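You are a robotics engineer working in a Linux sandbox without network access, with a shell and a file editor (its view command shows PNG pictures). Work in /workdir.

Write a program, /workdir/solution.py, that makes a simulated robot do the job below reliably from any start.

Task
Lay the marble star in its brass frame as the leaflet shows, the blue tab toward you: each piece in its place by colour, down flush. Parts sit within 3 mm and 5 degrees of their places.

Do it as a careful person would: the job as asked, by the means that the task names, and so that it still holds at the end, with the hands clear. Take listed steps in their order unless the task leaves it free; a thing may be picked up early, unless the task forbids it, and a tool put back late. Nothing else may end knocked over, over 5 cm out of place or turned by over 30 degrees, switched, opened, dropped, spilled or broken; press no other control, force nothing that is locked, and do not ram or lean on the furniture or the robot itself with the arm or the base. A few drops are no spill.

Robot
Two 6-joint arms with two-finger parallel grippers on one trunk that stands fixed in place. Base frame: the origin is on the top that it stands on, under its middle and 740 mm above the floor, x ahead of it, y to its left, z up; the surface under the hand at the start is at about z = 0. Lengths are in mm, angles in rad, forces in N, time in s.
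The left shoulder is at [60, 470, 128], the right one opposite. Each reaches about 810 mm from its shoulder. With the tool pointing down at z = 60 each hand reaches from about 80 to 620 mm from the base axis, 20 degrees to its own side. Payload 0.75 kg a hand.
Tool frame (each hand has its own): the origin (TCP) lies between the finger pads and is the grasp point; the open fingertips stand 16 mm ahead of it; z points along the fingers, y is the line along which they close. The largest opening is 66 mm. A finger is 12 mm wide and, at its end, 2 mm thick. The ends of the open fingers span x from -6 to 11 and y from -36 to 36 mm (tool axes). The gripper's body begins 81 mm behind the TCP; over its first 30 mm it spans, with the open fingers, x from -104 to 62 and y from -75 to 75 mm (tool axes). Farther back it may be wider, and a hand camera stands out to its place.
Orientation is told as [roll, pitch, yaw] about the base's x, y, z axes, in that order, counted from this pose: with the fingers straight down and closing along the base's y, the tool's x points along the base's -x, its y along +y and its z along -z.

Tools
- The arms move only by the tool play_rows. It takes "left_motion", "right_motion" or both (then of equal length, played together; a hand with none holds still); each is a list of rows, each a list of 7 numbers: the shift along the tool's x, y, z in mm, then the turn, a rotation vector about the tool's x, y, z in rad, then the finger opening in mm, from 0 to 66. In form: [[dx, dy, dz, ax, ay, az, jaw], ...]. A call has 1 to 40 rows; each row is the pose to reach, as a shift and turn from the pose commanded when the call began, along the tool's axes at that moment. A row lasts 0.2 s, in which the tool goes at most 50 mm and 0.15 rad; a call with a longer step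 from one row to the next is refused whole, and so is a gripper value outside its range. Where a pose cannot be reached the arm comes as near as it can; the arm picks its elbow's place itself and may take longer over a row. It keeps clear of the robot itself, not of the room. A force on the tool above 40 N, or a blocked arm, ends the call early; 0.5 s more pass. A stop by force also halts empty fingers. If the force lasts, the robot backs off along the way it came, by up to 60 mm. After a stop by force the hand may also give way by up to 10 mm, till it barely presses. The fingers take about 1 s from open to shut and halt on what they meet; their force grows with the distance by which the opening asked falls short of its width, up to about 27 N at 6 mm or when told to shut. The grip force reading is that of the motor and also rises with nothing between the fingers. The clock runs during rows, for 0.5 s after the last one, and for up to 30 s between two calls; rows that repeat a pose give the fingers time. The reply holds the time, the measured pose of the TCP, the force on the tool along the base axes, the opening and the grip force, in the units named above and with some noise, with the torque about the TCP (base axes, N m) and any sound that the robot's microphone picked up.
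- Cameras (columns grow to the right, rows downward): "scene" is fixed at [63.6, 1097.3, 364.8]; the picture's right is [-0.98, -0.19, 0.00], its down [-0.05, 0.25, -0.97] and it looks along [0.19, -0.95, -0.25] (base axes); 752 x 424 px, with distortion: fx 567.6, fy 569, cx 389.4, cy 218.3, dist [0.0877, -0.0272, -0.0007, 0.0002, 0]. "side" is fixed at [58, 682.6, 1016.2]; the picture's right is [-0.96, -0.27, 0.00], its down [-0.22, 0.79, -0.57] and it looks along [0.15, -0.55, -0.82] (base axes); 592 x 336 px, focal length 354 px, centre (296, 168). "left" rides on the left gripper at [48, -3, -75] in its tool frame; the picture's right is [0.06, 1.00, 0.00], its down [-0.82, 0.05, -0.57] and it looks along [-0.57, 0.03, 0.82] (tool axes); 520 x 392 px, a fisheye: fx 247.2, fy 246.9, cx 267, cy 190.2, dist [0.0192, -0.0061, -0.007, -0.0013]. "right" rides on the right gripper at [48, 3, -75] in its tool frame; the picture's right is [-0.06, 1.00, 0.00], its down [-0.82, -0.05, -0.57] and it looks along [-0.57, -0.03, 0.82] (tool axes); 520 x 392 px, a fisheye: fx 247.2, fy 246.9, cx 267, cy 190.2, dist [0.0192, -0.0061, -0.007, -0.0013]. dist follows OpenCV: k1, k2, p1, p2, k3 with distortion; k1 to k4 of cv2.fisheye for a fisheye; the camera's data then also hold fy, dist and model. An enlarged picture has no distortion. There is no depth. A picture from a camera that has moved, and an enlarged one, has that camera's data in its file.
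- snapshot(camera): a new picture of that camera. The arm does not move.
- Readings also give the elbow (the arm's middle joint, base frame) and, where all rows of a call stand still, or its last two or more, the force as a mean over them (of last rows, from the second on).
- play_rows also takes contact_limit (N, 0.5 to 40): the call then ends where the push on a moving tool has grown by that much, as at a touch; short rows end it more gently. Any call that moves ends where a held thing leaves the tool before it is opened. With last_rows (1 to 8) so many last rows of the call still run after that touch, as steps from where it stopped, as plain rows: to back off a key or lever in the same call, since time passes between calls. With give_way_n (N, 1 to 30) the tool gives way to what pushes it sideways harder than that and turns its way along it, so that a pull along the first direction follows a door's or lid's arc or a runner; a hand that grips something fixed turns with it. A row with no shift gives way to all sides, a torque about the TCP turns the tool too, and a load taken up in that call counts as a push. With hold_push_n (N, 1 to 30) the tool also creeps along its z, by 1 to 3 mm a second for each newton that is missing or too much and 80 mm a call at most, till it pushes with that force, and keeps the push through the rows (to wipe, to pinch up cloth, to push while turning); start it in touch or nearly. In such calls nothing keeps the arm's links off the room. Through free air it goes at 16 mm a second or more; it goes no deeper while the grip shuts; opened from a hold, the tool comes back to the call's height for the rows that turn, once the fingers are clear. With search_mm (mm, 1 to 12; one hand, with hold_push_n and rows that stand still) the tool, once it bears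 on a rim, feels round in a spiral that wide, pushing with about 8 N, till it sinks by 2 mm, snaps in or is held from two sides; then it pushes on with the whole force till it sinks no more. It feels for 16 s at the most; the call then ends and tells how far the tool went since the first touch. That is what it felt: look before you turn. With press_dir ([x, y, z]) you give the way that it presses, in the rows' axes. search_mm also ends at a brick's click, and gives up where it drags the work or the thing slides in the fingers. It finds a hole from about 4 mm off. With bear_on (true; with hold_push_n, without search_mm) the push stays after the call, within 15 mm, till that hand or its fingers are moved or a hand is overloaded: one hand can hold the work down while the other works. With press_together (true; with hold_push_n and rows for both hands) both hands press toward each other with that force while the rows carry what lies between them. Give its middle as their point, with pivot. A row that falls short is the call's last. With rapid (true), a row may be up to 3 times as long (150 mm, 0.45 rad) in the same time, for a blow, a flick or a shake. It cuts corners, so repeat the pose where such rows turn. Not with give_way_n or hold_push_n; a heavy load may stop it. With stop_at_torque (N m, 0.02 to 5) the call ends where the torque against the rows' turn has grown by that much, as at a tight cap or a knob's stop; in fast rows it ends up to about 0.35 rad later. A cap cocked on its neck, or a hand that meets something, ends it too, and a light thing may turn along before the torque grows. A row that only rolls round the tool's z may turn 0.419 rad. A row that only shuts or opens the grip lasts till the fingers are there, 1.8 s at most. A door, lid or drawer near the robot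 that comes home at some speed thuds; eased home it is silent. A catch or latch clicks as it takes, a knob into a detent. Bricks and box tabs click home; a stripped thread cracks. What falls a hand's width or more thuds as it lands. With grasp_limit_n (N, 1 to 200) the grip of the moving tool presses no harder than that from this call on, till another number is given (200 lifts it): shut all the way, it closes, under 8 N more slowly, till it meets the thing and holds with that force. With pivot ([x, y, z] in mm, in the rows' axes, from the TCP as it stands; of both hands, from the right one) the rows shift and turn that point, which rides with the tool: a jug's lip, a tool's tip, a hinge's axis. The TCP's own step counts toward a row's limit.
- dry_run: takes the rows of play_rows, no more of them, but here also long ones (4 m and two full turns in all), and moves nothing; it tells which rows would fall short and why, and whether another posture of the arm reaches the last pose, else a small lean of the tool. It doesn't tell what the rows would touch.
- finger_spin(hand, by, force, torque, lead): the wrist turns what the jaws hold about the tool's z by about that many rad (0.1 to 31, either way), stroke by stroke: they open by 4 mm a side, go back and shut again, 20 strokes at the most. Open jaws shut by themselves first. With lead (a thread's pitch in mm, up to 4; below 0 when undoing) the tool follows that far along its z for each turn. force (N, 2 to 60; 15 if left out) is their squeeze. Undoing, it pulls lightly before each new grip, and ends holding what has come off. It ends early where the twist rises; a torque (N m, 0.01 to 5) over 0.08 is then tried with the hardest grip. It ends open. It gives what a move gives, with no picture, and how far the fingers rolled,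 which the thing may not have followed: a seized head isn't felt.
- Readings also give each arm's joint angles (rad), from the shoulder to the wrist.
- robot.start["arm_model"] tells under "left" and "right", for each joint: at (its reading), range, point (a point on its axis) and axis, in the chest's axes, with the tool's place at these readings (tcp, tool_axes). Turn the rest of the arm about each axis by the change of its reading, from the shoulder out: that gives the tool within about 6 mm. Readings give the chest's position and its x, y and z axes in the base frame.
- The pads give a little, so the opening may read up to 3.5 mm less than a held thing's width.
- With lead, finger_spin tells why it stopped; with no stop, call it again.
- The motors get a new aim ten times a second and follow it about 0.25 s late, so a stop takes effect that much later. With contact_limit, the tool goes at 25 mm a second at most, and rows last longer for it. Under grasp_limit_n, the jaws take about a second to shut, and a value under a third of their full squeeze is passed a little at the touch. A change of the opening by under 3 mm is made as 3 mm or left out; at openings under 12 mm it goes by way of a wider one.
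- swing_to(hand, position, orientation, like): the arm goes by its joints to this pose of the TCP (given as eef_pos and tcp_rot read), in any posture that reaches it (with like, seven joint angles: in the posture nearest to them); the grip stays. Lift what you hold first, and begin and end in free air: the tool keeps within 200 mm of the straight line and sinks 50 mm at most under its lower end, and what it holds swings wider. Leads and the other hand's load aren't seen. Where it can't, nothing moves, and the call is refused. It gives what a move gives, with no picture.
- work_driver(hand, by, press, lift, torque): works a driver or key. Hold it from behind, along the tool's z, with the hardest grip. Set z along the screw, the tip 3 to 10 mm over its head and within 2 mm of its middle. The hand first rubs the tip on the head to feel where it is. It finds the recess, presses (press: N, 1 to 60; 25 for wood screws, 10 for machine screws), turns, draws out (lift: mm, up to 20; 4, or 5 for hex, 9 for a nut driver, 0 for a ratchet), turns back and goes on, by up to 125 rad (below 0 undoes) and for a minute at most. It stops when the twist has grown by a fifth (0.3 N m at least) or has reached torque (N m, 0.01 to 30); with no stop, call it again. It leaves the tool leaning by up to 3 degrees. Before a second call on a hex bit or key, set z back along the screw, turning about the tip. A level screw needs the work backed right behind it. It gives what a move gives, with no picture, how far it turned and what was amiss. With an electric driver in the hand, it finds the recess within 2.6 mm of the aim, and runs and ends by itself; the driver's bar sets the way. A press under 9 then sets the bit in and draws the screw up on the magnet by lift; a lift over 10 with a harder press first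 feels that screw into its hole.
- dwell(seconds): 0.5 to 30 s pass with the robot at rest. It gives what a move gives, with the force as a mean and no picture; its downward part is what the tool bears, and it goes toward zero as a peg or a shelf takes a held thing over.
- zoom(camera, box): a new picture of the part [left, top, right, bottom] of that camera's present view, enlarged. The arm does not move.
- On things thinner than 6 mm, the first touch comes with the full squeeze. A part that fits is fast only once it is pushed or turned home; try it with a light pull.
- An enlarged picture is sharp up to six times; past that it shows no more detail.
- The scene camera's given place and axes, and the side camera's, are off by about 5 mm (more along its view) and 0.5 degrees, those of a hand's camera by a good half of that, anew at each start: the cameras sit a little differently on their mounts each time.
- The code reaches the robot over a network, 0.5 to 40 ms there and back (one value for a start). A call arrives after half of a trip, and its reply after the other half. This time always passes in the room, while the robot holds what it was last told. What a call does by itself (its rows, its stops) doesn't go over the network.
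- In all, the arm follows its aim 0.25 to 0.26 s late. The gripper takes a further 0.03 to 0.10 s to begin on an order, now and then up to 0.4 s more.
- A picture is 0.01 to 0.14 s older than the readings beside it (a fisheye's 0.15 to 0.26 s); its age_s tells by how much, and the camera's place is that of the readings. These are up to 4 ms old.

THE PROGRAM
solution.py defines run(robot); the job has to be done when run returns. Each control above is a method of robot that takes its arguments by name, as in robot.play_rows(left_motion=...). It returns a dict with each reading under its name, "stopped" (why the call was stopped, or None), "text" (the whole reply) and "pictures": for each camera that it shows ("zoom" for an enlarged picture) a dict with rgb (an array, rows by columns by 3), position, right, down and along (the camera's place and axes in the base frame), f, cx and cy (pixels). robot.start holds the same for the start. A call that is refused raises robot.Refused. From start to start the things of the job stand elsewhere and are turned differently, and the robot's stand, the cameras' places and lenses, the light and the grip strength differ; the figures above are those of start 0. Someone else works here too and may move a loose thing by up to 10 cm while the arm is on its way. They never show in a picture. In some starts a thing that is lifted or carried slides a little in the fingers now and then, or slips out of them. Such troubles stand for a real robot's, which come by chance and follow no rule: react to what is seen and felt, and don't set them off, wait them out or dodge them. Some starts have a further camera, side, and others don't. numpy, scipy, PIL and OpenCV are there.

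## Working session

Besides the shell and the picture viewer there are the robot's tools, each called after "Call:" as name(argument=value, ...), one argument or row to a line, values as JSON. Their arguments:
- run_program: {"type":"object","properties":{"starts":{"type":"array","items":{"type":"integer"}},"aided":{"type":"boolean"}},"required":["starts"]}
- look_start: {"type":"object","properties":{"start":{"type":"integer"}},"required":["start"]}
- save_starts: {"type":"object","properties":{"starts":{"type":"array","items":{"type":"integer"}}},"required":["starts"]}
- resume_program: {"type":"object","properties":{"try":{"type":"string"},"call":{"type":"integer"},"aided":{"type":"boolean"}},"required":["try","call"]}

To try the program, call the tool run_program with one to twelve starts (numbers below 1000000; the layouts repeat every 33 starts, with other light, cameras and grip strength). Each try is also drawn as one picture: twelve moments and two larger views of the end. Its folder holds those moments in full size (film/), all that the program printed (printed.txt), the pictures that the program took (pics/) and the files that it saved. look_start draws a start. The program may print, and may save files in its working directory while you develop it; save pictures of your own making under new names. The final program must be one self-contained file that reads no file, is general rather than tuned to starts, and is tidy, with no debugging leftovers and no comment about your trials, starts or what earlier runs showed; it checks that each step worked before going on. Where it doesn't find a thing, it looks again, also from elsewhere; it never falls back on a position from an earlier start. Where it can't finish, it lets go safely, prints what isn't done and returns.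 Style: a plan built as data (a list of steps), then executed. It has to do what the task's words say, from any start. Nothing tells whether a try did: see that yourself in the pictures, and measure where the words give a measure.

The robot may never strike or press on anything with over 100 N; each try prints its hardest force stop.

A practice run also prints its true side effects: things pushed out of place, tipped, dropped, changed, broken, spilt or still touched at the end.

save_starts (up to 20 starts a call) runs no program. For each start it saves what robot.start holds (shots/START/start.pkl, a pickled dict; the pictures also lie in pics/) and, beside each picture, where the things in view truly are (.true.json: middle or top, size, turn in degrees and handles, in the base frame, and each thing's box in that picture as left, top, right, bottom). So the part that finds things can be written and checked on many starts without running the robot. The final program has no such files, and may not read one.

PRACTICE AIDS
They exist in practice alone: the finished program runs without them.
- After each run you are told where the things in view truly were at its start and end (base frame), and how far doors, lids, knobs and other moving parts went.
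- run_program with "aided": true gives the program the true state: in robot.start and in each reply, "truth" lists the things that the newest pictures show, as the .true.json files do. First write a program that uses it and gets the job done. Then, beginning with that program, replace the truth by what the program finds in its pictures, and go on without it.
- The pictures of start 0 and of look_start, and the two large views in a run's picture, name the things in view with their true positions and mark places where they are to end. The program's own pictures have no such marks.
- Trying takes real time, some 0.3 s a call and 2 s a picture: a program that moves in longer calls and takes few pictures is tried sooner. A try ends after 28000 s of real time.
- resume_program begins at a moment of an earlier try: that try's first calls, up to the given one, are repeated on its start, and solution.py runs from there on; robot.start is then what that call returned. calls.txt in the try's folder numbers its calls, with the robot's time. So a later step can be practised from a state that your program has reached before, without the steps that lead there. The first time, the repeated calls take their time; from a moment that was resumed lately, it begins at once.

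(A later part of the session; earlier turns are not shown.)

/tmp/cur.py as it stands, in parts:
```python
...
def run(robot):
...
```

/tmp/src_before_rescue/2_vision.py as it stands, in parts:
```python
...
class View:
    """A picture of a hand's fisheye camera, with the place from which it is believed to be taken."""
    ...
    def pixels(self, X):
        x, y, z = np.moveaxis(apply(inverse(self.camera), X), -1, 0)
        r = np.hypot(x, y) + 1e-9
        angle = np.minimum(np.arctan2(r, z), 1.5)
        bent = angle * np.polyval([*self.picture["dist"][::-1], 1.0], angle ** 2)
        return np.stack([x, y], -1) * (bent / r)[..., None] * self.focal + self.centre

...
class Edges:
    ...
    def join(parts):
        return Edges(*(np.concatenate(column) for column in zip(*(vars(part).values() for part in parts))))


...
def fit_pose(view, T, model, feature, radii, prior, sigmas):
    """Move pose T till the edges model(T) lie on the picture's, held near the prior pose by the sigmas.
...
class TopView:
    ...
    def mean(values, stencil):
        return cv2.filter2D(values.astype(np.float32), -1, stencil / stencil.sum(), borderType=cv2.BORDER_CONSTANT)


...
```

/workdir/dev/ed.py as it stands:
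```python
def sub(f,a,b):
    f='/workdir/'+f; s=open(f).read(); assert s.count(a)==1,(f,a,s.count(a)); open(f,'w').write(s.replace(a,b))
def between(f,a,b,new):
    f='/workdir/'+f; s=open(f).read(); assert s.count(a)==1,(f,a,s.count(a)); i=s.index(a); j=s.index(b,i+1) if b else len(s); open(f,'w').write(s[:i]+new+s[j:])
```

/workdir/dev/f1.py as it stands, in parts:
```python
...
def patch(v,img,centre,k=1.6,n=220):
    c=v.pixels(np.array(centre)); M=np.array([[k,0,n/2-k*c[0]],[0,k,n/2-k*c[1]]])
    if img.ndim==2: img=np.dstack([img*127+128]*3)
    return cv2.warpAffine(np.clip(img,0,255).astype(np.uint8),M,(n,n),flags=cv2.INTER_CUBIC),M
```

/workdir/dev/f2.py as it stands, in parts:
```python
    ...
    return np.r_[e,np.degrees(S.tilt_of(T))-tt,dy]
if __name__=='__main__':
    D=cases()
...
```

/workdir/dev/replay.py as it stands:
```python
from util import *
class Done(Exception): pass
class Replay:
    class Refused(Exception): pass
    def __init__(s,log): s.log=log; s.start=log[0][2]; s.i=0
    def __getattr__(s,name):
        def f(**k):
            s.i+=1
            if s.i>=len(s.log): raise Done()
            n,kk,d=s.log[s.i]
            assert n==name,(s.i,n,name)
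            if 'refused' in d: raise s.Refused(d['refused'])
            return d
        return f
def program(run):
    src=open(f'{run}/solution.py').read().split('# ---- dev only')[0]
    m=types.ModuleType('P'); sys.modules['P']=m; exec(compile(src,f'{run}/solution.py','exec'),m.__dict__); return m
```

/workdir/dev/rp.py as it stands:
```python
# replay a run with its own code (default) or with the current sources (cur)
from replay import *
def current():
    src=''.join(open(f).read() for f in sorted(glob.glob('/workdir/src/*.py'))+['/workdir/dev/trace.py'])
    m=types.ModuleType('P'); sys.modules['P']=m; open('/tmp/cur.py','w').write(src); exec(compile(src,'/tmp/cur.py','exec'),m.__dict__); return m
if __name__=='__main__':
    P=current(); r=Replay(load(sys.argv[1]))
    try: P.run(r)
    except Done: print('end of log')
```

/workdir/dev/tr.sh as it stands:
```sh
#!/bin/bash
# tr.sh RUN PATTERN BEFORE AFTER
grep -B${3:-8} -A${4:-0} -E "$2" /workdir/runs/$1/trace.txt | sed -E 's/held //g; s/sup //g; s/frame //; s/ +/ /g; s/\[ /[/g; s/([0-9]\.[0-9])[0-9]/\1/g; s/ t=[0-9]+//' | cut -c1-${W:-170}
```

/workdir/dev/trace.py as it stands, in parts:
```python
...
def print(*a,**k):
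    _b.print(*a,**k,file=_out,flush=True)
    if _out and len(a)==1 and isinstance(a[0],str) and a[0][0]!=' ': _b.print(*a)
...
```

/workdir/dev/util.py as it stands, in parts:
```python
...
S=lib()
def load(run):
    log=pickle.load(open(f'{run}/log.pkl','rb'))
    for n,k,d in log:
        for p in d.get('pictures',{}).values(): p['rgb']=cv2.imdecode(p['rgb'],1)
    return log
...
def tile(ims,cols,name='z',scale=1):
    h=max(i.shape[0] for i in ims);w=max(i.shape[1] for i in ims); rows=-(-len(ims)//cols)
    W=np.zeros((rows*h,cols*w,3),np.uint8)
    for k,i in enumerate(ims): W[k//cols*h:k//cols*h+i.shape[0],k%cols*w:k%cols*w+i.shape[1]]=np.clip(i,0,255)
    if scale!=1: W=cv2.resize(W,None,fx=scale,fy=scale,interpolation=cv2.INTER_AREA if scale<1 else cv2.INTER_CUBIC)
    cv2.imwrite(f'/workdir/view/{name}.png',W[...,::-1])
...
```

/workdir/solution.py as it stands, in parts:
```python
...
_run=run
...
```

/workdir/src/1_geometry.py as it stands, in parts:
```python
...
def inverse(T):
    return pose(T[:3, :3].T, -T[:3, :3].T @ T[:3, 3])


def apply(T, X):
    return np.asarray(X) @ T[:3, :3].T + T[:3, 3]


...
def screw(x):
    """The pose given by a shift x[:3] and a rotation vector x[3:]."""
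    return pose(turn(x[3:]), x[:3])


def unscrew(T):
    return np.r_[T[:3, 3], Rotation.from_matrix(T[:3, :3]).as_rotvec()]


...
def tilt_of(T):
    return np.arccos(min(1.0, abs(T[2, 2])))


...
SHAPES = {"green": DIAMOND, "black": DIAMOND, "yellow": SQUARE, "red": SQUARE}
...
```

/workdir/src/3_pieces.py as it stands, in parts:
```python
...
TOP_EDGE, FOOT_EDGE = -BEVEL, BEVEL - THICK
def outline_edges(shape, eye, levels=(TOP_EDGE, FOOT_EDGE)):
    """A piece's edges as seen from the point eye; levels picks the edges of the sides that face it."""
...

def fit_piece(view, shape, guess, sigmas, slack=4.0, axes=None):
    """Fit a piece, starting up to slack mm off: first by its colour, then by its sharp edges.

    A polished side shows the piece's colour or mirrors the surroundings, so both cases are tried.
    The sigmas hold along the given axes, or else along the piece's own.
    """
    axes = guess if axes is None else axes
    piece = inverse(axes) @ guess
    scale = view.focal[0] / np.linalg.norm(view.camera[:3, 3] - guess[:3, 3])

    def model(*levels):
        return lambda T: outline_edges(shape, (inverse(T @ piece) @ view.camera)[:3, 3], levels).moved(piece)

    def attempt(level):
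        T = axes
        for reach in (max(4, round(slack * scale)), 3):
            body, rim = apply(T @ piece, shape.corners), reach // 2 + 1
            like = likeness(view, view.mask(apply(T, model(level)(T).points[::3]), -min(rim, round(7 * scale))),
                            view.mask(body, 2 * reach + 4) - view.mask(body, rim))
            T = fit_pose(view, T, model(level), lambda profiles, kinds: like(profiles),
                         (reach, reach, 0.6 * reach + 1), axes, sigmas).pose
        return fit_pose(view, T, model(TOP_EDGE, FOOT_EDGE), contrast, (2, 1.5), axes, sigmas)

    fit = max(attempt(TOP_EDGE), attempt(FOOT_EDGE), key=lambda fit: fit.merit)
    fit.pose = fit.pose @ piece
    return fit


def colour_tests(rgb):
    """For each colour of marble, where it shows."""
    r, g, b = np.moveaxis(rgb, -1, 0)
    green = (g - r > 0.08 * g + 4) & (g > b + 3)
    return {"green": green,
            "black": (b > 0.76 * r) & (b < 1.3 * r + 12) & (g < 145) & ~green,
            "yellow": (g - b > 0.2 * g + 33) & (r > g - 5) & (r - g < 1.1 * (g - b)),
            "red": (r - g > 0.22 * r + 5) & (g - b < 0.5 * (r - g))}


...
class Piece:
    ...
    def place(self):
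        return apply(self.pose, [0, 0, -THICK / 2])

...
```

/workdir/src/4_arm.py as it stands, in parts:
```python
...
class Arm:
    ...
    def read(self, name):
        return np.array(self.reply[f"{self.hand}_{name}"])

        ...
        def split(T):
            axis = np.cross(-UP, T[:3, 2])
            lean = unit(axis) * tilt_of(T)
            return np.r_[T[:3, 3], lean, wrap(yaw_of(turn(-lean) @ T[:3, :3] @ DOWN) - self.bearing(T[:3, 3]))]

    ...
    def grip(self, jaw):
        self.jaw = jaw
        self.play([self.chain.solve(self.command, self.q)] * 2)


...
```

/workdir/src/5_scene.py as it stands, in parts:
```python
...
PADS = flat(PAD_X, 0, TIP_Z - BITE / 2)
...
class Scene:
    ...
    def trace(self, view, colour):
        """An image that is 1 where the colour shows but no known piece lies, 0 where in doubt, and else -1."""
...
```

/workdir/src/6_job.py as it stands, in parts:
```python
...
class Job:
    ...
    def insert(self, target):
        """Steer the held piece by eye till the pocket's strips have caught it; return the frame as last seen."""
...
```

```bash
cd /workdir && for r in 017_start25 017_start27 018_start28 018_start29 018_start30; do echo "## $r"; W=150 dev/tr.sh $r "shifted too far|does not lie flush|not sit well" 6 0 | grep -v "^ seize\|^ found\|put down\|^ search" | sed -E 's/ F \[[^]]*\]//; s/(yellow|red|black|green) (square|diamond) at [0-9]+ degrees//'; done
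```

```text
## 017_start25
: let go
 pick right yellow [335.3 -101.5 8.5] lean 0.3 cost 1.5 to [256.1 70.3 30. ] #578
 took: moved [0.8 0.4 0.2 0.0] gap 48.3
 [-1.8 -0.1 -1.6 -0.1 0.1 -0.0] 0.9/73 n1 [-1.5 0.0 -2.2 0.0 0.7 0.1] 0.9/72 n1 | 0.9/140 miss 1.1 level 7.6 [-0.5 0.4 -0.2] #591
: the piece has shifted too far in the fingers
 pick left yellow [150. -10. 9.] lean 0.0 cost 0.1 to [256.1 70.3 30. ] #598
 took: moved [0.9 -0.9 0.3 -0.3] gap 48.3
 [-0.9 0.1 -1.2 -0.0 1.4 -0.1 ] 0.9/77 n1 [-0.7 0.2 -1.4 -0.1 1.1 -0.0] 0.9/74 n1 | 0.9/189 miss 1.0 level 8.1 [-0.1 -0.3 0.0] #610
 [-0.5 0.2 -1.4 -0.0 0.4 -0.0] 1.0/78 n1 | 0.9/175 miss 0.6 level 0.1 [-0.6 -0.5 -0.0] #612
 [2.2 0.1 -2.9 -0.1 -5.2 -0.1] 0.9/69 n1 | 0.9/148 miss 0.9 level -5.2 [-3.9 -4.2 0.1] #614
: the piece has shifted too far in the fingers
## 017_start27
 pick right red [236.1 -95.5 7.6] lean 0.0 cost 0.1 to [293.1 2.6 30. ] #863
 took: moved [2.7 1.1 -0.4 0.0] gap 48.3
 [-1.1 0.1 -1.7 0.0 -0.2 0.0] 0.9/75 n1 [-1.0 0.1 -1.9 -0.1 0.1 -0.0] 0.9/75 n1 | 0.9/166 miss 0.9 level 9.2 [-0.2 -0.0 0.1] #874
 [-1.1 0.0 -1.9 -0.0 -0.2 0.1 ] 0.9/74 n1 | 0.9/149 miss 0.7 level -2.5 [0.1 -0.2 -0.1] #876
 [0.6 0.0 -3.0 0.0 -3.0 0.0] 0.8/67 n1 | 0.9/147 miss 1.3 level -4.0 [2.0 -2.0 -0.0] #878
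: the piece has shifted too far in the fingers
## 018_start28
==  14 #840
 pick right yellow [433.4 -220.7 8.5] lean 0.0 cost 0.0 to [346.7 -120.2 30. ] #840
 took: moved [1.5 -0.2 -0.1 -1.4] gap 48.2
 [-2.2 -0.1 -1.2 0.0 1.0 -0.0] 0.8/67 n1 [-1.8 0.0 -1.6 -0.1 0.4 0. ] 0.9/74 n1 | 0.9/169 miss 1.1 level 6.5 [0.5 -0.4 0.0] #851
 [-1.8 0.1 -1.7 -0.2 0.4 -0.0] 0.9/73 n1 | 0.9/167 miss 0.7 level 0.2 [0.1 -0.1 0.0] #853
 [2.5 0.0 -3.7 -0.1 -8.3 -0.0] 0.6/51 n19 | 0.9/134 miss 1.8 level -5.1 [6.1 -6.4 -0.0] #855
: the piece has shifted too far in the fingers
## 018_start29
 [18.4 0.3 -3.2 0.0 -1.9 -0.2] 0.5/47 n19 | 0.9/162 miss 2.8 level -1.6 [-0.7 -0.2 0.1] #566
 [25.1 0.1 4.0 -0.2 -5.0 0.1] 0.7/64 n19 | 0.9/151 miss 1.9 level -9.2 [-1.8 2.6 -0.2] #568
 [30.8 0.4 7.2 0.1 -3.2 -0.3] 0.6/50 n19 | 0.8/136 miss 2.3 level -12.2 [0.8 -1.4 0.3] #570
 pressed [-3.5 -0.5 -11.7 -0.1 -0.5 0.3] dz 12.3 [-1.6 -1.6 25.2]
 felt 10.4 0.9/140
 seat False [0.2 1.7 9.2 -2.2 1.6 -0.5] 0.6/59 0.9 #577
: the piece does not lie flush
--
 pick right yellow [420. -220. 9.] lean 0.0 cost 0.0 to [350.2 -116.3 30. ] #698
 took: moved [-1.0 -0.6 -2.0 -0.6] gap 48.4
 [-0.4 -0.3 -1.8 -0.0 2.0 0.0] 0.9/75 n1 [-0.0 -0.2 -2.1 -0.0 0.8 -0.1] 0.9/73 n1 | 0.9/170 miss 0.6 level 6.5 [-0.8 -0.9 0.0] #710
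 [-0.0 -0.2 -2.1 0.0 0.8 -0.1] 0.9/76 n1 | 0.9/157 miss 0.3 level -0.8 [-0.0 0.2 0.1] #712
 [2.6 0.0 -2.9 -0.0 -6.6 -0.1] 0.8/63 n19 | 0.9/147 miss 0.6 level -5.7 [-5.3 -5.3 -0.0] #714
: the piece has shifted too far in the fingers
--
 pick right red [202.6 -142.7 8.4] lean 0.0 cost 0.2 to [287.1 -91.1 30. ] #950
 took: moved [0.0 0.6 0.3 -0.0] gap 48.4
 [-0.8 -0.2 -0.7 0.0 0.5 -0.1] 0.9/72 n1 [-0.5 -0.3 -0.9 -0.0 0.6 -0.2] 0.9/73 n1 | 0.9/169 miss 0.8 level 8.2 [-0.1 0.1 -0.2] #961
 [-0.5 -0.3 -0.9 -0. 0.4 -0.4 ] 0.9/75 n1 | 0.9/158 miss 0.8 level -1.9 [-0.2 -0.0 0.0] #963
 [1.9 0.1 -1.0 -0.0 -8.4 -0.3 ] 0.8/65 n19 | 0.9/152 miss 1.3 level -1.6 [-5.9 -6.0 -0.2] #965
 [2.6 -0.2 -2.6 0.1 -6.3 -0.3] 0.8/67 n1 | 0.9/143 miss 0.8 level 0.4 [1.4 1.6 0.1] #967
: the piece has shifted too far in the fingers
## 018_start30
 [0.0 -0.0 0.7 0.1 1.2 -0. ] 0.9/74 n1 [0.1 0. 0.8 -0.0 1.1 0.0] 0.9/72 n1 | 0.8/109 miss 0.4 level 7.6 [0.0 -0.2 0.1] #776
 [0.7 0. 0.4 0.0 0.3 0.0] 0.8/65 n1 | 0.8/97 miss 1.2 level -1.6 [-0.5 -0.5 0.2] #778
 [0.1 0.0 0.7 -0.1 0.7 0.1] 0.9/75 n1 | 0.8/102 miss 2.7 level 0.6 [0.0 0.0 -0.1] #780
 [0.1 -0.0 0.8 -0.0 0.8 0.1 ] 0.9/69 n1 | 0.8/94 miss 1.0 level -2.8 [0.1 0.3 -0.2] #782
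 [-1.7 -0.0 -1.3 -0.0 8.5 -0.0] 0.8/59 n19 | 0.8/91 miss 0.5 level -7.3 [5.2 5.5 0.2] #784
 [-2.4 -0.0 -1.5 -0.1 10.3 -0.1] 0.7/56 n1 | 0.8/83 miss 1.4 level -4.8 [1.2 1.2 -0.1] #786
: the piece has shifted too far in the fingers
 pick right red [450. -100. 9.] lean 0.3 cost 1.4 to [407.1 9.6 30. ] #792
 took: moved [-1.3 -1.4 -1.2 -0.9] gap 48.1
 [-2.7 -0.0 -2.5 0.0 0.8 -0.1] 1.0/74 n1 : the piece does not sit well in the fingers
```

```bash
cd /workdir && cat > dev/h1.py <<'EOF'
import re,sys,glob,numpy as np
np.set_printoptions(suppress=True,precision=1,linewidth=200)
for r in sorted(sum([glob.glob('/workdir/runs/'+a) for a in sys.argv[1:]],[])):
    L=open(r+'/trace.txt').read().split('\n'); Z={}; big=[]
    for i,l in enumerate(L):
        if l.startswith(' pick') and i+2<len(L) and 'held' in L[i+2]:
            w=l.split(); k=w[1][0]+('S' if w[2] in('red','yellow') else 'D')
            hs=[np.array(x.split(),float) for x in re.findall(r'held \[([^\]]*)\]',L[i+2])]
            Z.setdefault(k,[]).append(hs[0][2])
            if any(abs(h[0])>3.5 or abs(h[2])>3.5 or abs(h[4])>5 for h in hs): big.append(k+str([h[[0,2,4]].round().astype(int).tolist() for h in hs]).replace(' ',''))
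    print(r[14:].replace('_start','/'),' '.join('%s %.1f±%.1f'%(k,np.median(v),np.std(v)) for k,v in sorted(Z.items())),*big)
EOF
python dev/h1.py '01[235]*' '01[78]*'
```

```text
012/14 lD 0.1±0.8 lS -0.3±1.3 rD 0.1±0.9 rS 0.6±0.8 lD[[1,0,0],[1,4,0]] lS[[0,0,1],[0,4,1]] rS[[0,1,-1],[1,4,3]]
012/2 lD -0.1±0.5 lS 0.4±0.2 rD 0.3±0.4 rS -0.1±0.5
013/11 lD -0.1±0.7 lS 0.3±0.8 rD -0.4±1.0 rS 0.3±0.7
013/19 lD 0.2±1.3 lS -0.4±0.5 rD 1.1±1.2 rS 0.0±1.2
013/3 lD 0.3±0.7 lS -0.6±1.2 rD 0.4±0.3 rS 1.5±1.5 rS[[2,4,2],[2,3,1]]
013/4 lD 1.2±2.2 lS 1.3±1.3 rD -0.2±0.1 rS 0.6±1.1 lD[[2,6,0]]
013/5 lD -0.7±0.4 lS -1.0±0.7 rD 1.0±0.6 rS 0.4±0.5
013/7 lD -1.1±2.6 lS 1.7±0.7 rD -0.1±0.6 rS 0.5±1.4 lD[[-1,4,-1],[0,3,-1]] lD[[-4,-4,-2],[-4,-4,-1]]
013/8 lD -0.5±1.3 lS -0.1±1.1 rD 0.2±0.4 rS 0.7±0.5
013/9 lD -1.0±0.0
015/12 lD -0.2±0.7 lS 0.3±0.8 rD -0.8±1.0 lD[[1,1,0],[1,4,0]] lD[[0,0,-1],[0,4,0]] lS[[1,0,0],[1,6,0]]
015/13 lD 0.2±0.8 lS -0.2±0.7 rD -0.1±0.2 rS 0.1±1.2
015/15 lD 0.1±0.5 lS -0.7±0.6 rD -0.0±0.0 rS 0.0±0.8 lS[[2,0,0],[1,5,-2]]
015/16 lD 0.5±0.3 lS -0.1±0.8 rD 0.4±0.3 rS 0.1±0.7 rS[[-1,-1,0],[0,-4,7]]
015/17 lD -0.9±1.0 lS 0.3±0.3 rD 0.2±0.7 rS 0.2±0.4 rD[[0,1,0],[1,4,1]]
015/9 lD -0.0±0.7 lS -0.4±0.4 rD -0.1±0.6 rS -2.1±0.0
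017/25 lD -0.2±0.8 lS -0.2±0.8 rD 0.4±0.3 rS -0.0±1.2
017/27 lD -0.2±0.5 lS -0.4±0.7 rD -0.2±0.3 rS -0.4±0.9
018/28 lD -0.0±1.1 rD 0.0±1.1 rS 0.7±1.0
018/29 lD 0.1±1.2 lS -0.6±0.3 rD -0.5±0.6 rS -0.7±0.8
018/30 lD 0.3±0.7 lS -0.2±0.9 rD 0.5±0.4 rS 0.3±1.1 rD[[0,1,0],[-1,5,-1]] rS[[-1,1,0],[0,5,3]]
018/32 lD 0.2±0.8
```

```bash
cd /workdir && W=150 dev/tr.sh 018_start29 "does not lie flush" 14 0 | head -9| sed -E 's/ F \[[^]]*\]//'
```

```text
 pick right black [250.6 -166.6 7.7] lean 0.3 cost 4.2 to [304.5 -9.7 30. ] #543
 took: moved [0.1 -2.3 0.9 0.0] gap 32.9
 [-0.5 -0.2 -0.7 -0.1 -0.5 -0.2 ] 0.9/77 n1 [-0.5 -0.1 -1.1 -0.3 0.2 -0.6 ] 0.7/60 n19 | 0.9/162 miss 0.8 level 7.2 [0.3 -0.8 0.3 ] 
 [-0.4 -0.3 -1.0 -0. -0.5 -0.2] 0.7/60 n19 | 0.9/149 miss 0.8 level -2.8 [-0.2 0.7 -0.3] #556
 [7.5 -0.0 -0.0 0.3 0.8 -0.3] 0.7/65 n19 | 0.9/148 miss 6.8 level -4.3 [1.1 -1.2 -0.2] #558
 [-0.4 0.0 -0.7 -0.5 -1.2 -0.3] 0.7/63 n19 | 0.9/178 miss 7.1 level 1.9 [-1.6 1.5 0.2] #560
 [7.0 -0.3 -3.5 0.0 -2.1 -0.4] 0.7/60 n19 | 0.9/150 miss 6.8 level -2.2 [0.3 1.0 -0.1] #562
 [12.6 -0.3 -5.6 0.1 -2.0 -0.3] 0.7/66 n19 | 0.9/171 miss 6.4 level -1.3 [0.3 -0.2 -0.1] #564
 [18.4 0.3 -3.2 0.0 -1.9 -0.2] 0.5/47 n19 | 0.9/162 miss 2.8 level -1.6 [-0.7 -0.2 0.1] #566
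```

```bash
cd /workdir/dev && grep -l "held.pkl" *.py; cat $(grep -l "held.pkl" c*.py | head -3)
```

```text
b7.py
b8.py
c12.py
d2.py
# collect held-fit inputs of a run (own code replay)
from rp import *
import copy
for run in sys.argv[1:]:
    P=program(run); P.print=lambda *a,**k:None; rec=[]; st={}
    s0=P.Job.sight_held
    def sh(j,v,P=P,s0=s0):
        d=dict(i=j.arm.robot.i,pic=v.picture,camera=v.camera,gains=v.gains,hidden=v.hidden.copy(),tool=j.arm.tool,held=j.held.pose.copy(),grip=j.grip,colour=j.held.colour,hand=j.arm.hand,laid={P.POCKETS.index(c):k for c,k in j.scene.laid.items()},frame=j.scene.frame,target=st.get('t'),F=j.arm.read('ft_force'))
        r=s0(j,v); d['after']=j.held.pose.copy(); rec.append(d); return r
    P.Job.sight_held=sh
    p0=P.Job.sight_pockets
    def sp(j,v,f,p0=p0):
        r=p0(j,v,f)
        if j.held is not None: rec[-1].update(fprior=f,fseen=r)
        return r
    P.Job.sight_pockets=sp
    i0=P.Job.insert
    def ins(j,t,i0=i0,P=P):
        st['t']=P.inverse(j.scene.frame)@t
        try: r=i0(j,t); rec[-1]['released']=True; return r
        finally: st['t']=None
    P.Job.insert=ins
    try: P.run(Replay(load(run)))
    except Exception as e: print(run,type(e))
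    pickle.dump(rec,open(run+'/held.pkl','wb')); print(run,len(rec))
```

```bash
cd /workdir/dev && python - <<'EOF'
s=open('c12.py').read()
s=s.replace("P=program(run);","P=whole(run);").replace("P.run(Replay","P._run(Replay")
open('c12.py','w').write(s)
open('rp.py','w').write(open('rp.py').read() if False else '''# replay a run with its own code (whole) or with the current sources (current)
from replay import *
def _module(src,name):
    m=types.ModuleType('P'); sys.modules['P']=m; exec(compile(src,name,'exec'),m.__dict__); return m
def current():
    src=''.join(open(f).read() for f in sorted(glob.glob('/workdir/src/*.py'))+['/workdir/dev/trace.py']); open('/tmp/cur.py','w').write(src); return _module(src,'/tmp/cur.py')
def whole(run): return _module(open(f'{run}/solution.py').read(),f'{run}/solution.py')
''')
EOF
(python c12.py ../runs/017_start25 ../runs/018_start28 ../runs/018_start30 2>&1 | tail -5 &  python c12.py ../runs/017_start27 ../runs/018_start29 ../runs/018_start32 2>&1 | tail -5; wait); cat d2.py
```

```text
../runs/017_start27 89
../runs/018_start29 115
../runs/018_start32 <class 'P.Mishap'>
../runs/018_start32 6
../runs/017_start25 93
../runs/018_start28 59
../runs/018_start30 100
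from util import *
ims=[]
for run in sorted(glob.glob('../runs/01[35]*/held.pkl')):
    rec=pickle.load(open(run,'rb')); o=''
    for h in('left','right'):
        A=[];B=[]
        for d in rec:
            if d['hand']!=h or 'fseen' not in d or 'black' not in d['laid'].values() or len(d['laid'])>11: continue
            v=S.View(d['pic'],d['camera'],d['gains']); v.hidden=d['hidden']|v.mask(S.apply(d['tool']@d['after'],S.SHAPES[d['colour']].corners),8); v.rgb=cv2.blur(v.rgb,(3,3))
            for k,c in enumerate(S.POCKETS):
                m=v.mask(S.apply(d['fseen'],S.at_height(S.inset(c.polygon,5),0)))
                if k not in d['laid']: m&=v.mask(S.apply(d['fseen'],S.at_height(S.inset(c.polygon,3),-18)))
                px=v.rgb[(m>0)&(v.hidden==0)][::7]
                if k not in d['laid']: A.append(px)
                elif d['laid'][k]=='black': B.append(px)
        if not B: continue
        for X in (np.concatenate(A),np.concatenate(B)):
            if len(X): o+=' g%s t%s'%(np.percentile(X[:,1],[10,50,90]).round().astype(int),(100*np.percentile(np.log(X[:,2]/X[:,0]),[10,50,90])).round().astype(int))
        o+=' |'
    print(run[8:-9],o.replace('  ',' '))
```

```bash
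cd /workdir/dev && cat > h2.py <<'EOF'
from util import *
from itertools import product
from multiprocessing import Pool
def vec(T,grip): return (S.unscrew(S.inverse(S.PADS)@T@grip@S.PADS)*[1,1,1,57.3,57.3,57.3])[[0,2,4]]
def job(run):
    out=[]
    for n,d in enumerate(pickle.load(open(run,'rb'))):
        v=S.View(d['pic'],d['camera'],d['gains']); v.hidden=d['hidden'].copy(); sh=S.SHAPES[d['colour']]
        pads=d['tool']@S.PADS; seated=S.inverse(d['grip']@S.PADS)
        slide=S.unscrew(S.inverse(S.PADS)@d['held']@S.inverse(seated))*[1,0,1,0,1,0]
        def f(dx,dz,dip):
            axes=pads@S.screw(slide+[dx,0,dz,0,dip,0]); r=S.fit_piece(v,sh,axes@seated,[2,.3,2,.008,.03,.008],4,axes)
            return np.r_[vec(S.inverse(d['tool'])@r.pose,d['grip']),r.merit,r.support]
        a=f(0,0,0)
        if a[4]<.8: out.append((run[9:-9].replace('_start','/'),d['i'],d['colour'],vec(d['held'],d['grip']),a,{x:f(*x) for x in product((-5,0,5),(-3,0,4),(-.15,0,.15))}))
    return out
if __name__=='__main__':
    R=sum(Pool(2).map(job,sorted(glob.glob('../runs/01[2-9]*/held.pkl'))),[]); pickle.dump(R,open('/tmp/h2.pkl','wb')); print(len(R))
EOF
time python h2.py; python - <<'EOF'
import pickle,numpy as np
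f=lambda a:','.join('%.0f'%x for x in a)
for run,i,c,prev,a,alts in pickle.load(open('/tmp/h2.pkl','rb')):
    k,b=max(alts.items(),key=lambda e:e[1][3])
    if np.linalg.norm((a-b)[:3]/[1,1,2])>2.2 or a[4]<.6: print(run,i,c[0],'prev',f(prev),'first',f(a[:4]),'s%.1f'%a[4],'best',f(b[:4]),'s%.1f'%b[4],k)
EOF
```

```text
159
12/14 249 b prev -0,1,-1 first -0,1,-0,46 s0.7 best 1,-2,2,56 s0.9 (5, -3, 0)
12/14 337 y prev 1,2,-0 first 2,3,-1,28 s0.4 best 3,6,9,53 s0.8 (0, 4, 0.15)
12/14 451 r prev 1,1,-0 first -2,2,4,36 s0.7 best 1,1,-0,68 s1.0 (0, 4, 0)
12/14 453 r prev 1,1,-0 first 1,1,0,57 s0.8 best 4,-1,-6,63 s1.0 (5, -3, -0.15)
13/11 255 y prev -0,-1,1 first -2,0,4,36 s0.6 best -3,6,-5,48 s0.8 (-5, 4, -0.15)
13/11 274 y prev -1,-0,0 first -1,-0,0,51 s0.7 best 2,-1,-9,53 s0.8 (5, 0, -0.15)
13/11 276 y prev 2,-1,-9 first -0,-5,-11,36 s0.8 best -1,-2,-21,47 s1.0 (0, -3, -0.15)
13/11 341 r prev -0,0,0 first 0,-0,0,38 s0.6 best 2,-1,-4,54 s0.9 (5, 0, 0)
13/11 386 r prev 0,1,1 first 1,0,1,44 s0.7 best 3,-1,-3,51 s0.8 (5, -3, 0)
13/11 388 r prev 3,-1,-3 first 0,0,0,50 s0.8 best 1,-2,4,57 s0.9 (0, -3, 0.15)
13/19 154 g prev 2,3,0 first 2,4,-0,50 s0.8 best 3,2,1,65 s1.0 (5, 0, 0)
13/19 394 r prev -0,-1,0 first -3,-0,4,39 s0.7 best -0,-1,0,48 s0.8 (-5, 0, 0)
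13/3 281 y prev -1,-1,1 first -1,-1,0,50 s0.7 best 2,-2,-5,51 s0.8 (0, -3, -0.15)
13/4 308 y prev -1,1,1 first -1,1,2,53 s0.7 best 3,-1,-6,57 s0.9 (5, -3, -0.15)
13/4 316 y prev -1,1,6 first 1,-1,7,35 s0.6 best -1,1,10,59 s0.9 (0, 0, 0.15)
13/4 415 r prev -2,0,-1 first -2,0,-1,42 s0.7 best -0,-2,0,49 s0.8 (0, -3, 0)
13/4 419 r prev -2,0,-1 first -5,1,4,37 s0.6 best 1,3,-13,46 s0.7 (5, 4, -0.15)
13/5 184 b prev 0,-0,1 first 1,-1,2,47 s0.7 best 0,1,0,47 s0.8 (0, 4, 0)
13/5 226 b prev -1,1,1 first -2,1,-1,35 s0.7 best 1,-0,-7,43 s0.8 (5, -3, -0.15)
13/5 348 r prev -1,-1,0 first -1,-1,0,51 s0.7 best 1,-4,4,52 s0.9 (0, -3, 0.15)
13/7 114 g prev -0,3,-3 first 2,1,-5,36 s0.7 best -1,4,-5,50 s0.8 (-5, 0, 0)
13/7 381 r prev -1,-1,-0 first 1,-2,-1,46 s0.8 best 2,-2,-7,50 s0.8 (5, 0, -0.15)
13/7 383 r prev 1,-2,-1 first -0,-1,-1,49 s0.8 best 1,-4,4,53 s0.9 (0, -3, 0.15)
13/7 402 r prev -2,1,1 first 1,-2,-1,34 s0.6 best -2,1,1,60 s0.9 (0, 4, 0)
13/7 408 r prev -1,1,-0 first -1,1,-1,44 s0.7 best -2,3,-3,54 s0.8 (0, 4, 0)
13/7 427 r prev -1,-1,0 first 0,-2,-1,33 s0.5 best 2,-3,-5,59 s0.9 (5, -3, -0.15)
13/8 243 b prev 1,-1,2 first 2,-0,-0,48 s0.8 best 8,-2,1,51 s0.8 (5, 0, 0)
13/8 344 r prev 1,2,1 first 1,1,1,51 s0.7 best 3,-2,5,54 s0.9 (0, -3, 0.15)
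13/8 389 r prev -0,-1,0 first -4,1,4,40 s0.6 best 2,2,-12,50 s0.8 (5, 4, -0.15)
13/8 414 r prev 1,0,1 first -2,2,2,40 s0.7 best 1,-1,-0,56 s0.9 (0, -3, 0)
15/12 189 b prev -1,-0,-1 first -1,-1,-0,53 s0.8 best -5,6,-6,54 s0.8 (-5, 4, -0.15)
15/12 486 y prev 2,0,-2 first 4,1,-0,37 s0.7 best 0,1,-2,53 s0.9 (-5, 0, 0)
15/12 488 y prev 0,1,-2 first 3,0,-6,41 s0.7 best 0,2,-3,55 s0.9 (0, 4, 0)
15/12 490 y prev 0,2,-3 first 3,0,-5,42 s0.7 best 0,1,-3,58 s0.9 (-5, 0, 0)
15/12 494 y prev 2,-0,-6 first 2,-1,-8,45 s0.8 best 0,0,-5,59 s1.0 (-5, 0, 0)
15/12 552 y prev -0,0,7 first 2,-2,5,45 s0.7 best 2,-3,8,52 s0.8 (5, -3, 0)
15/12 560 y prev 0,-1,9 first 2,-2,6,41 s0.7 best -1,1,8,44 s0.8 (-5, 4, 0)
15/12 602 y prev 1,1,-2 first 3,-1,-5,44 s0.8 best 0,1,-1,53 s0.9 (-5, 4, 0)
15/12 610 y prev 1,-1,-5 first 2,-2,-7,44 s0.8 best 4,-5,-6,48 s0.8 (5, -3, 0)
15/12 673 y prev 3,-1,-5 first 2,-1,-9,41 s0.6 best 1,-0,-5,61 s1.0 (-5, 0, 0)
15/13 335 r prev -0,-2,0 first 1,-2,-1,48 s0.8 best 4,-4,-8,56 s0.9 (5, -3, -0.15)
15/13 395 r prev 1,0,0 first -1,1,3,47 s0.7 best -2,6,-4,47 s0.8 (0, 4, -0.15)
15/16 168 g prev 1,-1,0 first 2,-2,-1,42 s0.7 best 2,-4,2,50 s0.8 (5, -3, 0)
15/16 364 y prev -0,0,1 first 0,-0,-1,45 s0.7 best 2,-1,-7,54 s0.9 (5, 0, -0.15)
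15/16 409 r prev 0,-1,0 first 1,-1,-1,34 s0.5 best 3,-2,-7,56 s0.9 (5, 0, -0.15)
15/16 413 r prev 3,-2,-7 first 1,0,-6,43 s0.7 best 0,-1,-0,58 s0.9 (-5, 0, 0.15)
15/16 431 r prev 0,-0,-1 first 1,-1,-1,41 s0.6 best 3,-2,-7,56 s0.9 (5, 0, -0.15)
15/16 441 r prev 0,-0,-4 first 1,-1,-4,42 s0.6 best 3,-2,-7,50 s0.8 (5, -3, 0)
15/16 481 r prev -1,-1,0 first -0,-1,-0,31 s0.7 best 0,-4,7,48 s0.8 (0, -3, 0.15)
15/17 103 g prev 0,2,0 first -0,1,2,48 s0.8 best 1,-1,2,59 s0.9 (5, -3, 0)
15/17 375 r prev 1,-0,0 first 1,-0,-1,40 s0.6 best 3,-1,-5,48 s0.9 (5, 0, 0)
15/17 407 r prev 1,0,1 first 2,0,0,45 s0.7 best 4,-1,-6,52 s0.8 (5, -3, -0.15)
15/17 409 r prev 4,-1,-6 first 6,-7,-9,28 s0.7 best -0,1,-14,48 s1.0 (-5, 4, -0.15)
15/9 197 g prev 1,1,0 first -1,2,0,10 s0.3 best -5,6,8,21 s0.4 (-5, 4, 0.15)
15/9 200 g prev 1,1,0 first -0,2,-1,12 s0.3 best -3,6,-9,19 s0.5 (-5, 4, -0.15)
17/25 819 r prev -1,-2,1 first 1,-2,-3,38 s0.7 best 1,0,-9,49 s0.8 (5, 4, -0.15)
17/27 744 r prev -1,-1,0 first -1,-1,0,49 s0.7 best -0,-4,6,52 s0.8 (5, -3, 0.15)
17/27 900 r prev 1,1,-0 first 1,1,-1,53 s0.8 best 2,-2,5,54 s0.8 (0, -3, 0.15)
18/28 855 y prev -2,-2,0 first -2,-2,0,44 s0.7 best 3,-4,-8,47 s0.7 (5, -3, -0.15)
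18/28 876 y prev 0,0,1 first 1,0,0,47 s0.7 best 3,-0,-5,51 s0.9 (5, 0, -0.15)
18/29 181 g prev -0,-0,-0 first -1,1,-1,47 s0.8 best 0,-2,1,52 s0.9 (5, -3, 0)
18/29 243 g prev 1,2,3 first -1,3,4,46 s0.7 best -0,4,-0,56 s0.9 (-5, 4, 0)
18/29 444 b prev -1,0,-1 first -1,0,-0,54 s0.8 best -5,6,-6,54 s0.8 (-5, 4, -0.15)
18/29 558 b prev -0,-1,-1 first -0,-1,-1,43 s0.7 best 8,-0,1,44 s0.8 (5, 4, 0)
18/29 560 b prev 8,-0,1 first 11,-2,2,31 s0.6 best -0,-1,-1,42 s0.8 (-5, 0, 0)
18/29 562 b prev -0,-1,-1 first -0,-1,-1,40 s0.7 best 7,-4,-2,46 s0.7 (5, -3, 0)
18/29 564 b prev 7,-4,-2 first 7,-4,-3,42 s0.7 best 13,-6,-2,51 s0.8 (5, 0, 0)
18/29 566 b prev 13,-6,-2 first 18,-6,-2,28 s0.5 best 22,-8,-0,38 s0.7 (5, -3, 0)
18/29 568 b prev 18,-3,-2 first 21,-3,-1,32 s0.6 best 25,4,-5,48 s0.8 (5, 4, 0)
18/29 570 b prev 25,4,-5 first 27,4,-3,34 s0.6 best 31,7,-3,39 s0.6 (5, 0, 0)
18/29 714 y prev -0,-2,1 first 0,-2,0,48 s0.7 best 3,-3,-7,51 s0.8 (5, -3, -0.15)
18/29 869 y prev -0,-1,0 first 2,-2,-3,44 s0.8 best 0,-3,2,48 s0.9 (5, 0, 0)
18/29 922 r prev -2,-1,-3 first -2,-1,-3,49 s0.8 best -0,-4,1,55 s0.9 (0, -3, 0.15)
18/29 965 r prev -1,-1,0 first -0,-1,1,43 s0.7 best 2,-1,-8,53 s0.8 (5, 0, -0.15)
18/30 397 b prev 1,-2,2 first 0,-1,-0,49 s0.7 best -0,2,-3,63 s1.0 (0, 4, -0.15)
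18/30 784 r prev 0,1,1 first -3,2,5,43 s0.7 best -2,-2,9,49 s0.8 (0, -3, 0.15)
18/30 786 r prev -2,-1,9 first -2,-2,10,47 s0.8 best 0,1,1,49 s0.8 (0, 4, -0.15)
real	4m44.805s
user	8m38.574s
sys	0m1.150s
```

```bash
cd /workdir/dev && cat > h3.py <<'EOF'
from f1 import *
R={(r[0],r[1]):r for r in pickle.load(open('/tmp/h2.pkl','rb'))}; ims=[]
for a in sys.argv[1:]:
    run,i=a.split('#'); i=int(i); r=R[run,i]; d=[d for d in pickle.load(open('../runs/0%s/held.pkl'%run.replace('/','_start'),'rb')) if d['i']==i][0]
    v=S.View(d['pic'],d['camera'],d['gains']); sh=S.SHAPES[d['colour']]; seated=S.inverse(d['grip']@S.PADS)
    b=max(r[5].values(),key=lambda e:e[3]); P=lambda x:d['tool']@S.PADS@S.screw(np.array([x[0],0,x[1],0,x[2]/57.3,0]))@seated
    im,M=patch(v,v.rgb,S.Piece(d['colour'],P(r[4])).place,1.9,330); raw=im.copy()
    for x,col in((r[4],(0,255,255)),(b,(255,0,255))):
        T=P(x); e=S.outline_edges(sh,(S.inverse(T)@v.camera)[:3,3])
        for u in v.pixels(S.apply(T,e.points[::2])): cv2.circle(im,tuple(np.round((M[:,:2]@u+M[:,2])*8).astype(int)),8,col,-1,cv2.LINE_AA,3)
    cv2.putText(im,a,(3,15),0,.5,(255,255,255),1); ims+=[raw,im]
tile(ims,4)
EOF
python h3.py 15/16#409 18/29#714 18/28#855 13/4#308 18/30#786 18/29#558
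```

```text
(no output)
```

View /workdir/view/z.png

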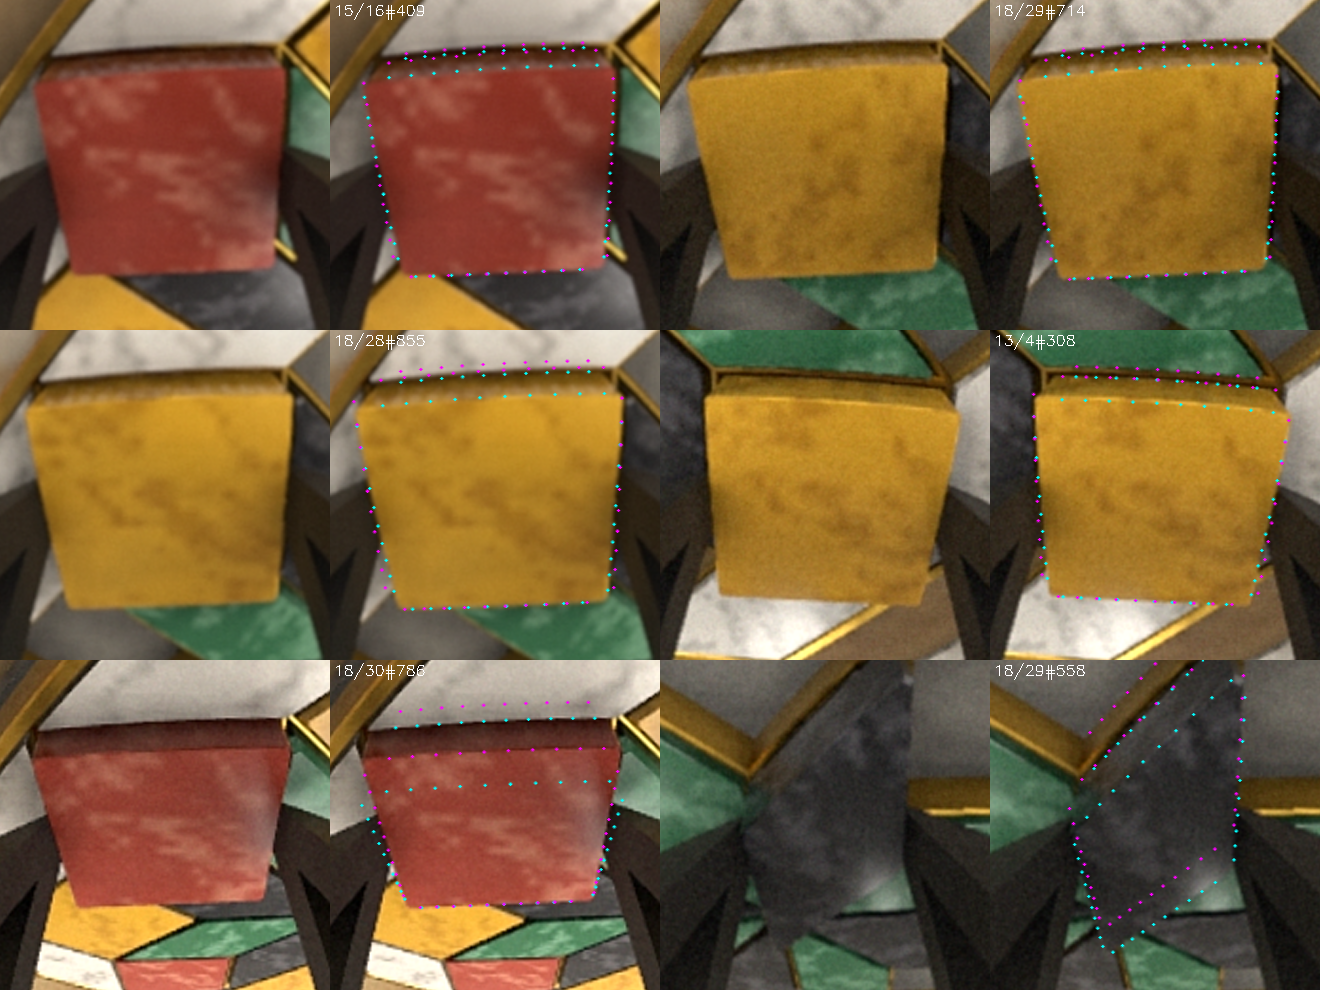

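```bash
cd /workdir && python - <<'EOF'
import sys; sys.path.insert(0,'/workdir/dev')
from ed import *
f='src/3_pieces.py'
sub(f,'def fit_piece(view, shape, guess, sigmas, slack=4.0, axes=None):','def fit_piece(view, shape, guess, sigmas, slack=4.0, axes=None, levels=(TOP_EDGE, FOOT_EDGE)):')
sub(f,'return fit_pose(view, T, model(TOP_EDGE, FOOT_EDGE), contrast, (2, 1.5), axes, sigmas)','return fit_pose(view, T, model(*levels), contrast, (2, 1.5), axes, sigmas)')
sub(f,'''def colour_tests(rgb):''','''def fit_held(view, shape, pads, seated, last, sunk):
    """Fit a piece that can only slide and dip between the finger pads, and is likeliest to sit as it last did.

    seated is its proper pose in the axes of the pads. Once it has sunk into the frame its foot does not show.
    """
    def slide(T):
        return unscrew(inverse(pads) @ T @ inverse(seated)) * [1, 0, 1, 0, 1, 0]

    def fit_from(dx, dz, dip):
        axes = pads @ screw(slide(last) + [dx, 0, dz, 0, dip, 0])
        fit = fit_piece(view, shape, axes @ seated, HELD_SIGMAS, 4, axes, (TOP_EDGE,) if sunk else (TOP_EDGE, FOOT_EDGE))
        fit.merit -= np.linalg.norm((slide(fit.pose) - slide(last)) * HELD_TOLL)
        return fit

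    fits = [fit_from(0, 0, 0)]
    if fits[0].support < 0.8:
        fits += [fit_from(*x) for x in product((-3, 0, 3), (-2, 1, 5), (-0.15, 0, 0.15))]
    return max(fits, key=lambda fit: fit.merit)
HELD_SIGMAS=[2, 0.3, 2, 0.008, 0.03, 0.008]; HELD_TOLL=[2.5,0,1,0,40,0]


def colour_tests(rgb):''')
EOF
cd dev; cat > h4.py <<'EOF'
from util import *
from multiprocessing import Pool
def vec(T,grip): return (S.unscrew(S.inverse(S.PADS)@T@grip@S.PADS)*[1,1,1,57.3,57.3,57.3])[[0,2,4]]
def job(a):
    run,code=a; exec(code,S.__dict__); out=[]; rec=pickle.load(open(run,'rb')); log=pickle.load(open(run[:-8]+'log.pkl','rb')); last=None
    for n,d in enumerate(rec):
        if d['target'] is None: continue
        v=S.View(d['pic'],d['camera'],d['gains']); v.hidden=d['hidden'].copy(); sh=S.SHAPES[d['colour']]
        if n==0 or not np.allclose(rec[n-1]['after'],d['held']) or rec[n-1]['target'] is None: last=d['held']; base=None
        low=(d['tool']@last)[2,3]-18-30
        r=S.fit_held(v,sh,d['tool']@S.PADS,S.inverse(d['grip']@S.PADS),d['tool']@last,low<S.SUNK)
        prev=last
        if r.support>.5: last=S.inverse(d['tool'])@r.pose
        t=[t for t in log[d['i']][2].get('truth') or [] if t['name'].startswith(d['colour']) and np.linalg.norm(t['centre']-S.Piece(d['colour'],r.pose).place)<25]
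        e=None
        if t and 'fseen' in d:
            T=S.inverse(d['fseen'])@r.pose; t=min(t,key=lambda t:np.linalg.norm(t['centre']-S.Piece(d['colour'],r.pose).place)); tt=min(t['tilt'],180-t['tilt'])
            e=(S.Piece(d['colour'],T).place[2]+30-t['centre'][2],np.degrees(S.tilt_of(T))-tt,tt)
        out.append((run[9:-9].replace('_start','/'),d['i'],d['colour'],low,vec(prev,d['grip']),vec(last,d['grip']),vec(d['after'],d['grip']),r.support,e))
    return out
if __name__=='__main__':
    f=lambda a:','.join('%.0f'%x for x in a)
    for code in sys.argv[2:]:
        R=sum(Pool(2).map(job,[(r,code) for r in sorted(glob.glob('../runs/%s/held.pkl'%sys.argv[1]))]),[]); print(code,len(R)); pickle.dump(R,open('/tmp/h4.pkl','wb'))
        for lo,hi in((3,20),(-3.5,3),(-20,-3.5)):
            Q=[r for r in R if lo<r[3]<=hi]; E=np.array([r[8] for r in Q if r[8]] or [[0,0,0]]); J=np.array([r[5]-r[4] for r in Q])
            print('  low',lo,hi,len(Q),'step rms',np.sqrt((J**2).mean(0)),'mean',J.mean(0),'z err %.2f±%.2f'%(E[:,0].mean(),E[:,0].std()),'tilt err rms %.1f'%np.sqrt((E[:,1]**2).mean()),'sup<.8: %d'%sum(r[7]<.8 for r in Q))
        if len(sys.argv)==3:
          for r in R:
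            if (abs(r[5]-r[4])>[2,2.5,3.5]).any() or r[7]<.7 or (r[8] and (abs(r[8][1])>3 or abs(r[8][0])>2.5)): print(r[0],r[1],r[2][0],'low %.0f'%r[3],f(r[4]),'>',f(r[5]),'old',f(r[6]),'s%.2f'%r[7],r[8] and f(r[8]))
EOF
time python h4.py '01[78]*' 'SUNK=-99' 'SUNK=-3.5' 'SUNK=3' 'SUNK=3;HELD_SIGMAS=[1,.3,1,.008,.015,.008]'
```

```text
SUNK=-99 462
  low 3 20 95 step rms [0.37 0.81 0.83] mean [ 0.11 -0.08  0.13] z err -0.17±0.67 tilt err rms 0.8 sup<.8: 3
  low -3.5 3 120 step rms [0.25 0.33 0.77] mean [ 0.03  0.01 -0.2 ] z err -0.30±0.71 tilt err rms 0.6 sup<.8: 7
  low -20 -3.5 116 step rms [0.65 0.9  1.4 ] mean [ 0.16 -0.16 -0.25] z err -0.05±0.87 tilt err rms 1.2 sup<.8: 13
SUNK=-3.5 462
  low 3 20 95 step rms [0.37 0.81 0.83] mean [ 0.11 -0.08  0.13] z err -0.17±0.67 tilt err rms 0.8 sup<.8: 3
  low -3.5 3 120 step rms [0.24 0.33 0.78] mean [ 0.02  0.01 -0.14] z err -0.29±0.70 tilt err rms 0.6 sup<.8: 7
  low -20 -3.5 116 step rms [0.48 0.51 0.93] mean [ 0.18 -0.2  -0.23] z err -0.03±0.76 tilt err rms 0.8 sup<.8: 3
SUNK=3 462
  low 3 20 93 step rms [0.37 0.82 0.82] mean [ 0.11 -0.08  0.15] z err -0.16±0.68 tilt err rms 0.8 sup<.8: 3
  low -3.5 3 123 step rms [0.28 0.3  0.56] mean [ 0.    0.02 -0.15] z err -0.35±0.74 tilt err rms 0.5 sup<.8: 8
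  low -20 -3.5 115 step rms [0.52 0.49 0.9 ] mean [ 0.18 -0.2  -0.23] z err -0.03±0.78 tilt err rms 0.8 sup<.8: 4
SUNK=3;HELD_SIGMAS=[1,.3,1,.008,.015,.008] 462
  low 3 20 94 step rms [0.35 0.67 0.61] mean [ 0.1  -0.07  0.15] z err -0.19±0.72 tilt err rms 0.8 sup<.8: 4
  low -3.5 3 123 step rms [0.18 0.27 0.34] mean [ 0.02 -0.01 -0.09] z err -0.31±0.69 tilt err rms 0.5 sup<.8: 6
  low -20 -3.5 114 step rms [0.2  0.33 0.43] mean [ 0.08 -0.14 -0.06] z err -0.09±0.68 tilt err rms 0.5 sup<.8: 3
real	4m9.008s
user	7m33.464s
sys	0m2.522s
```

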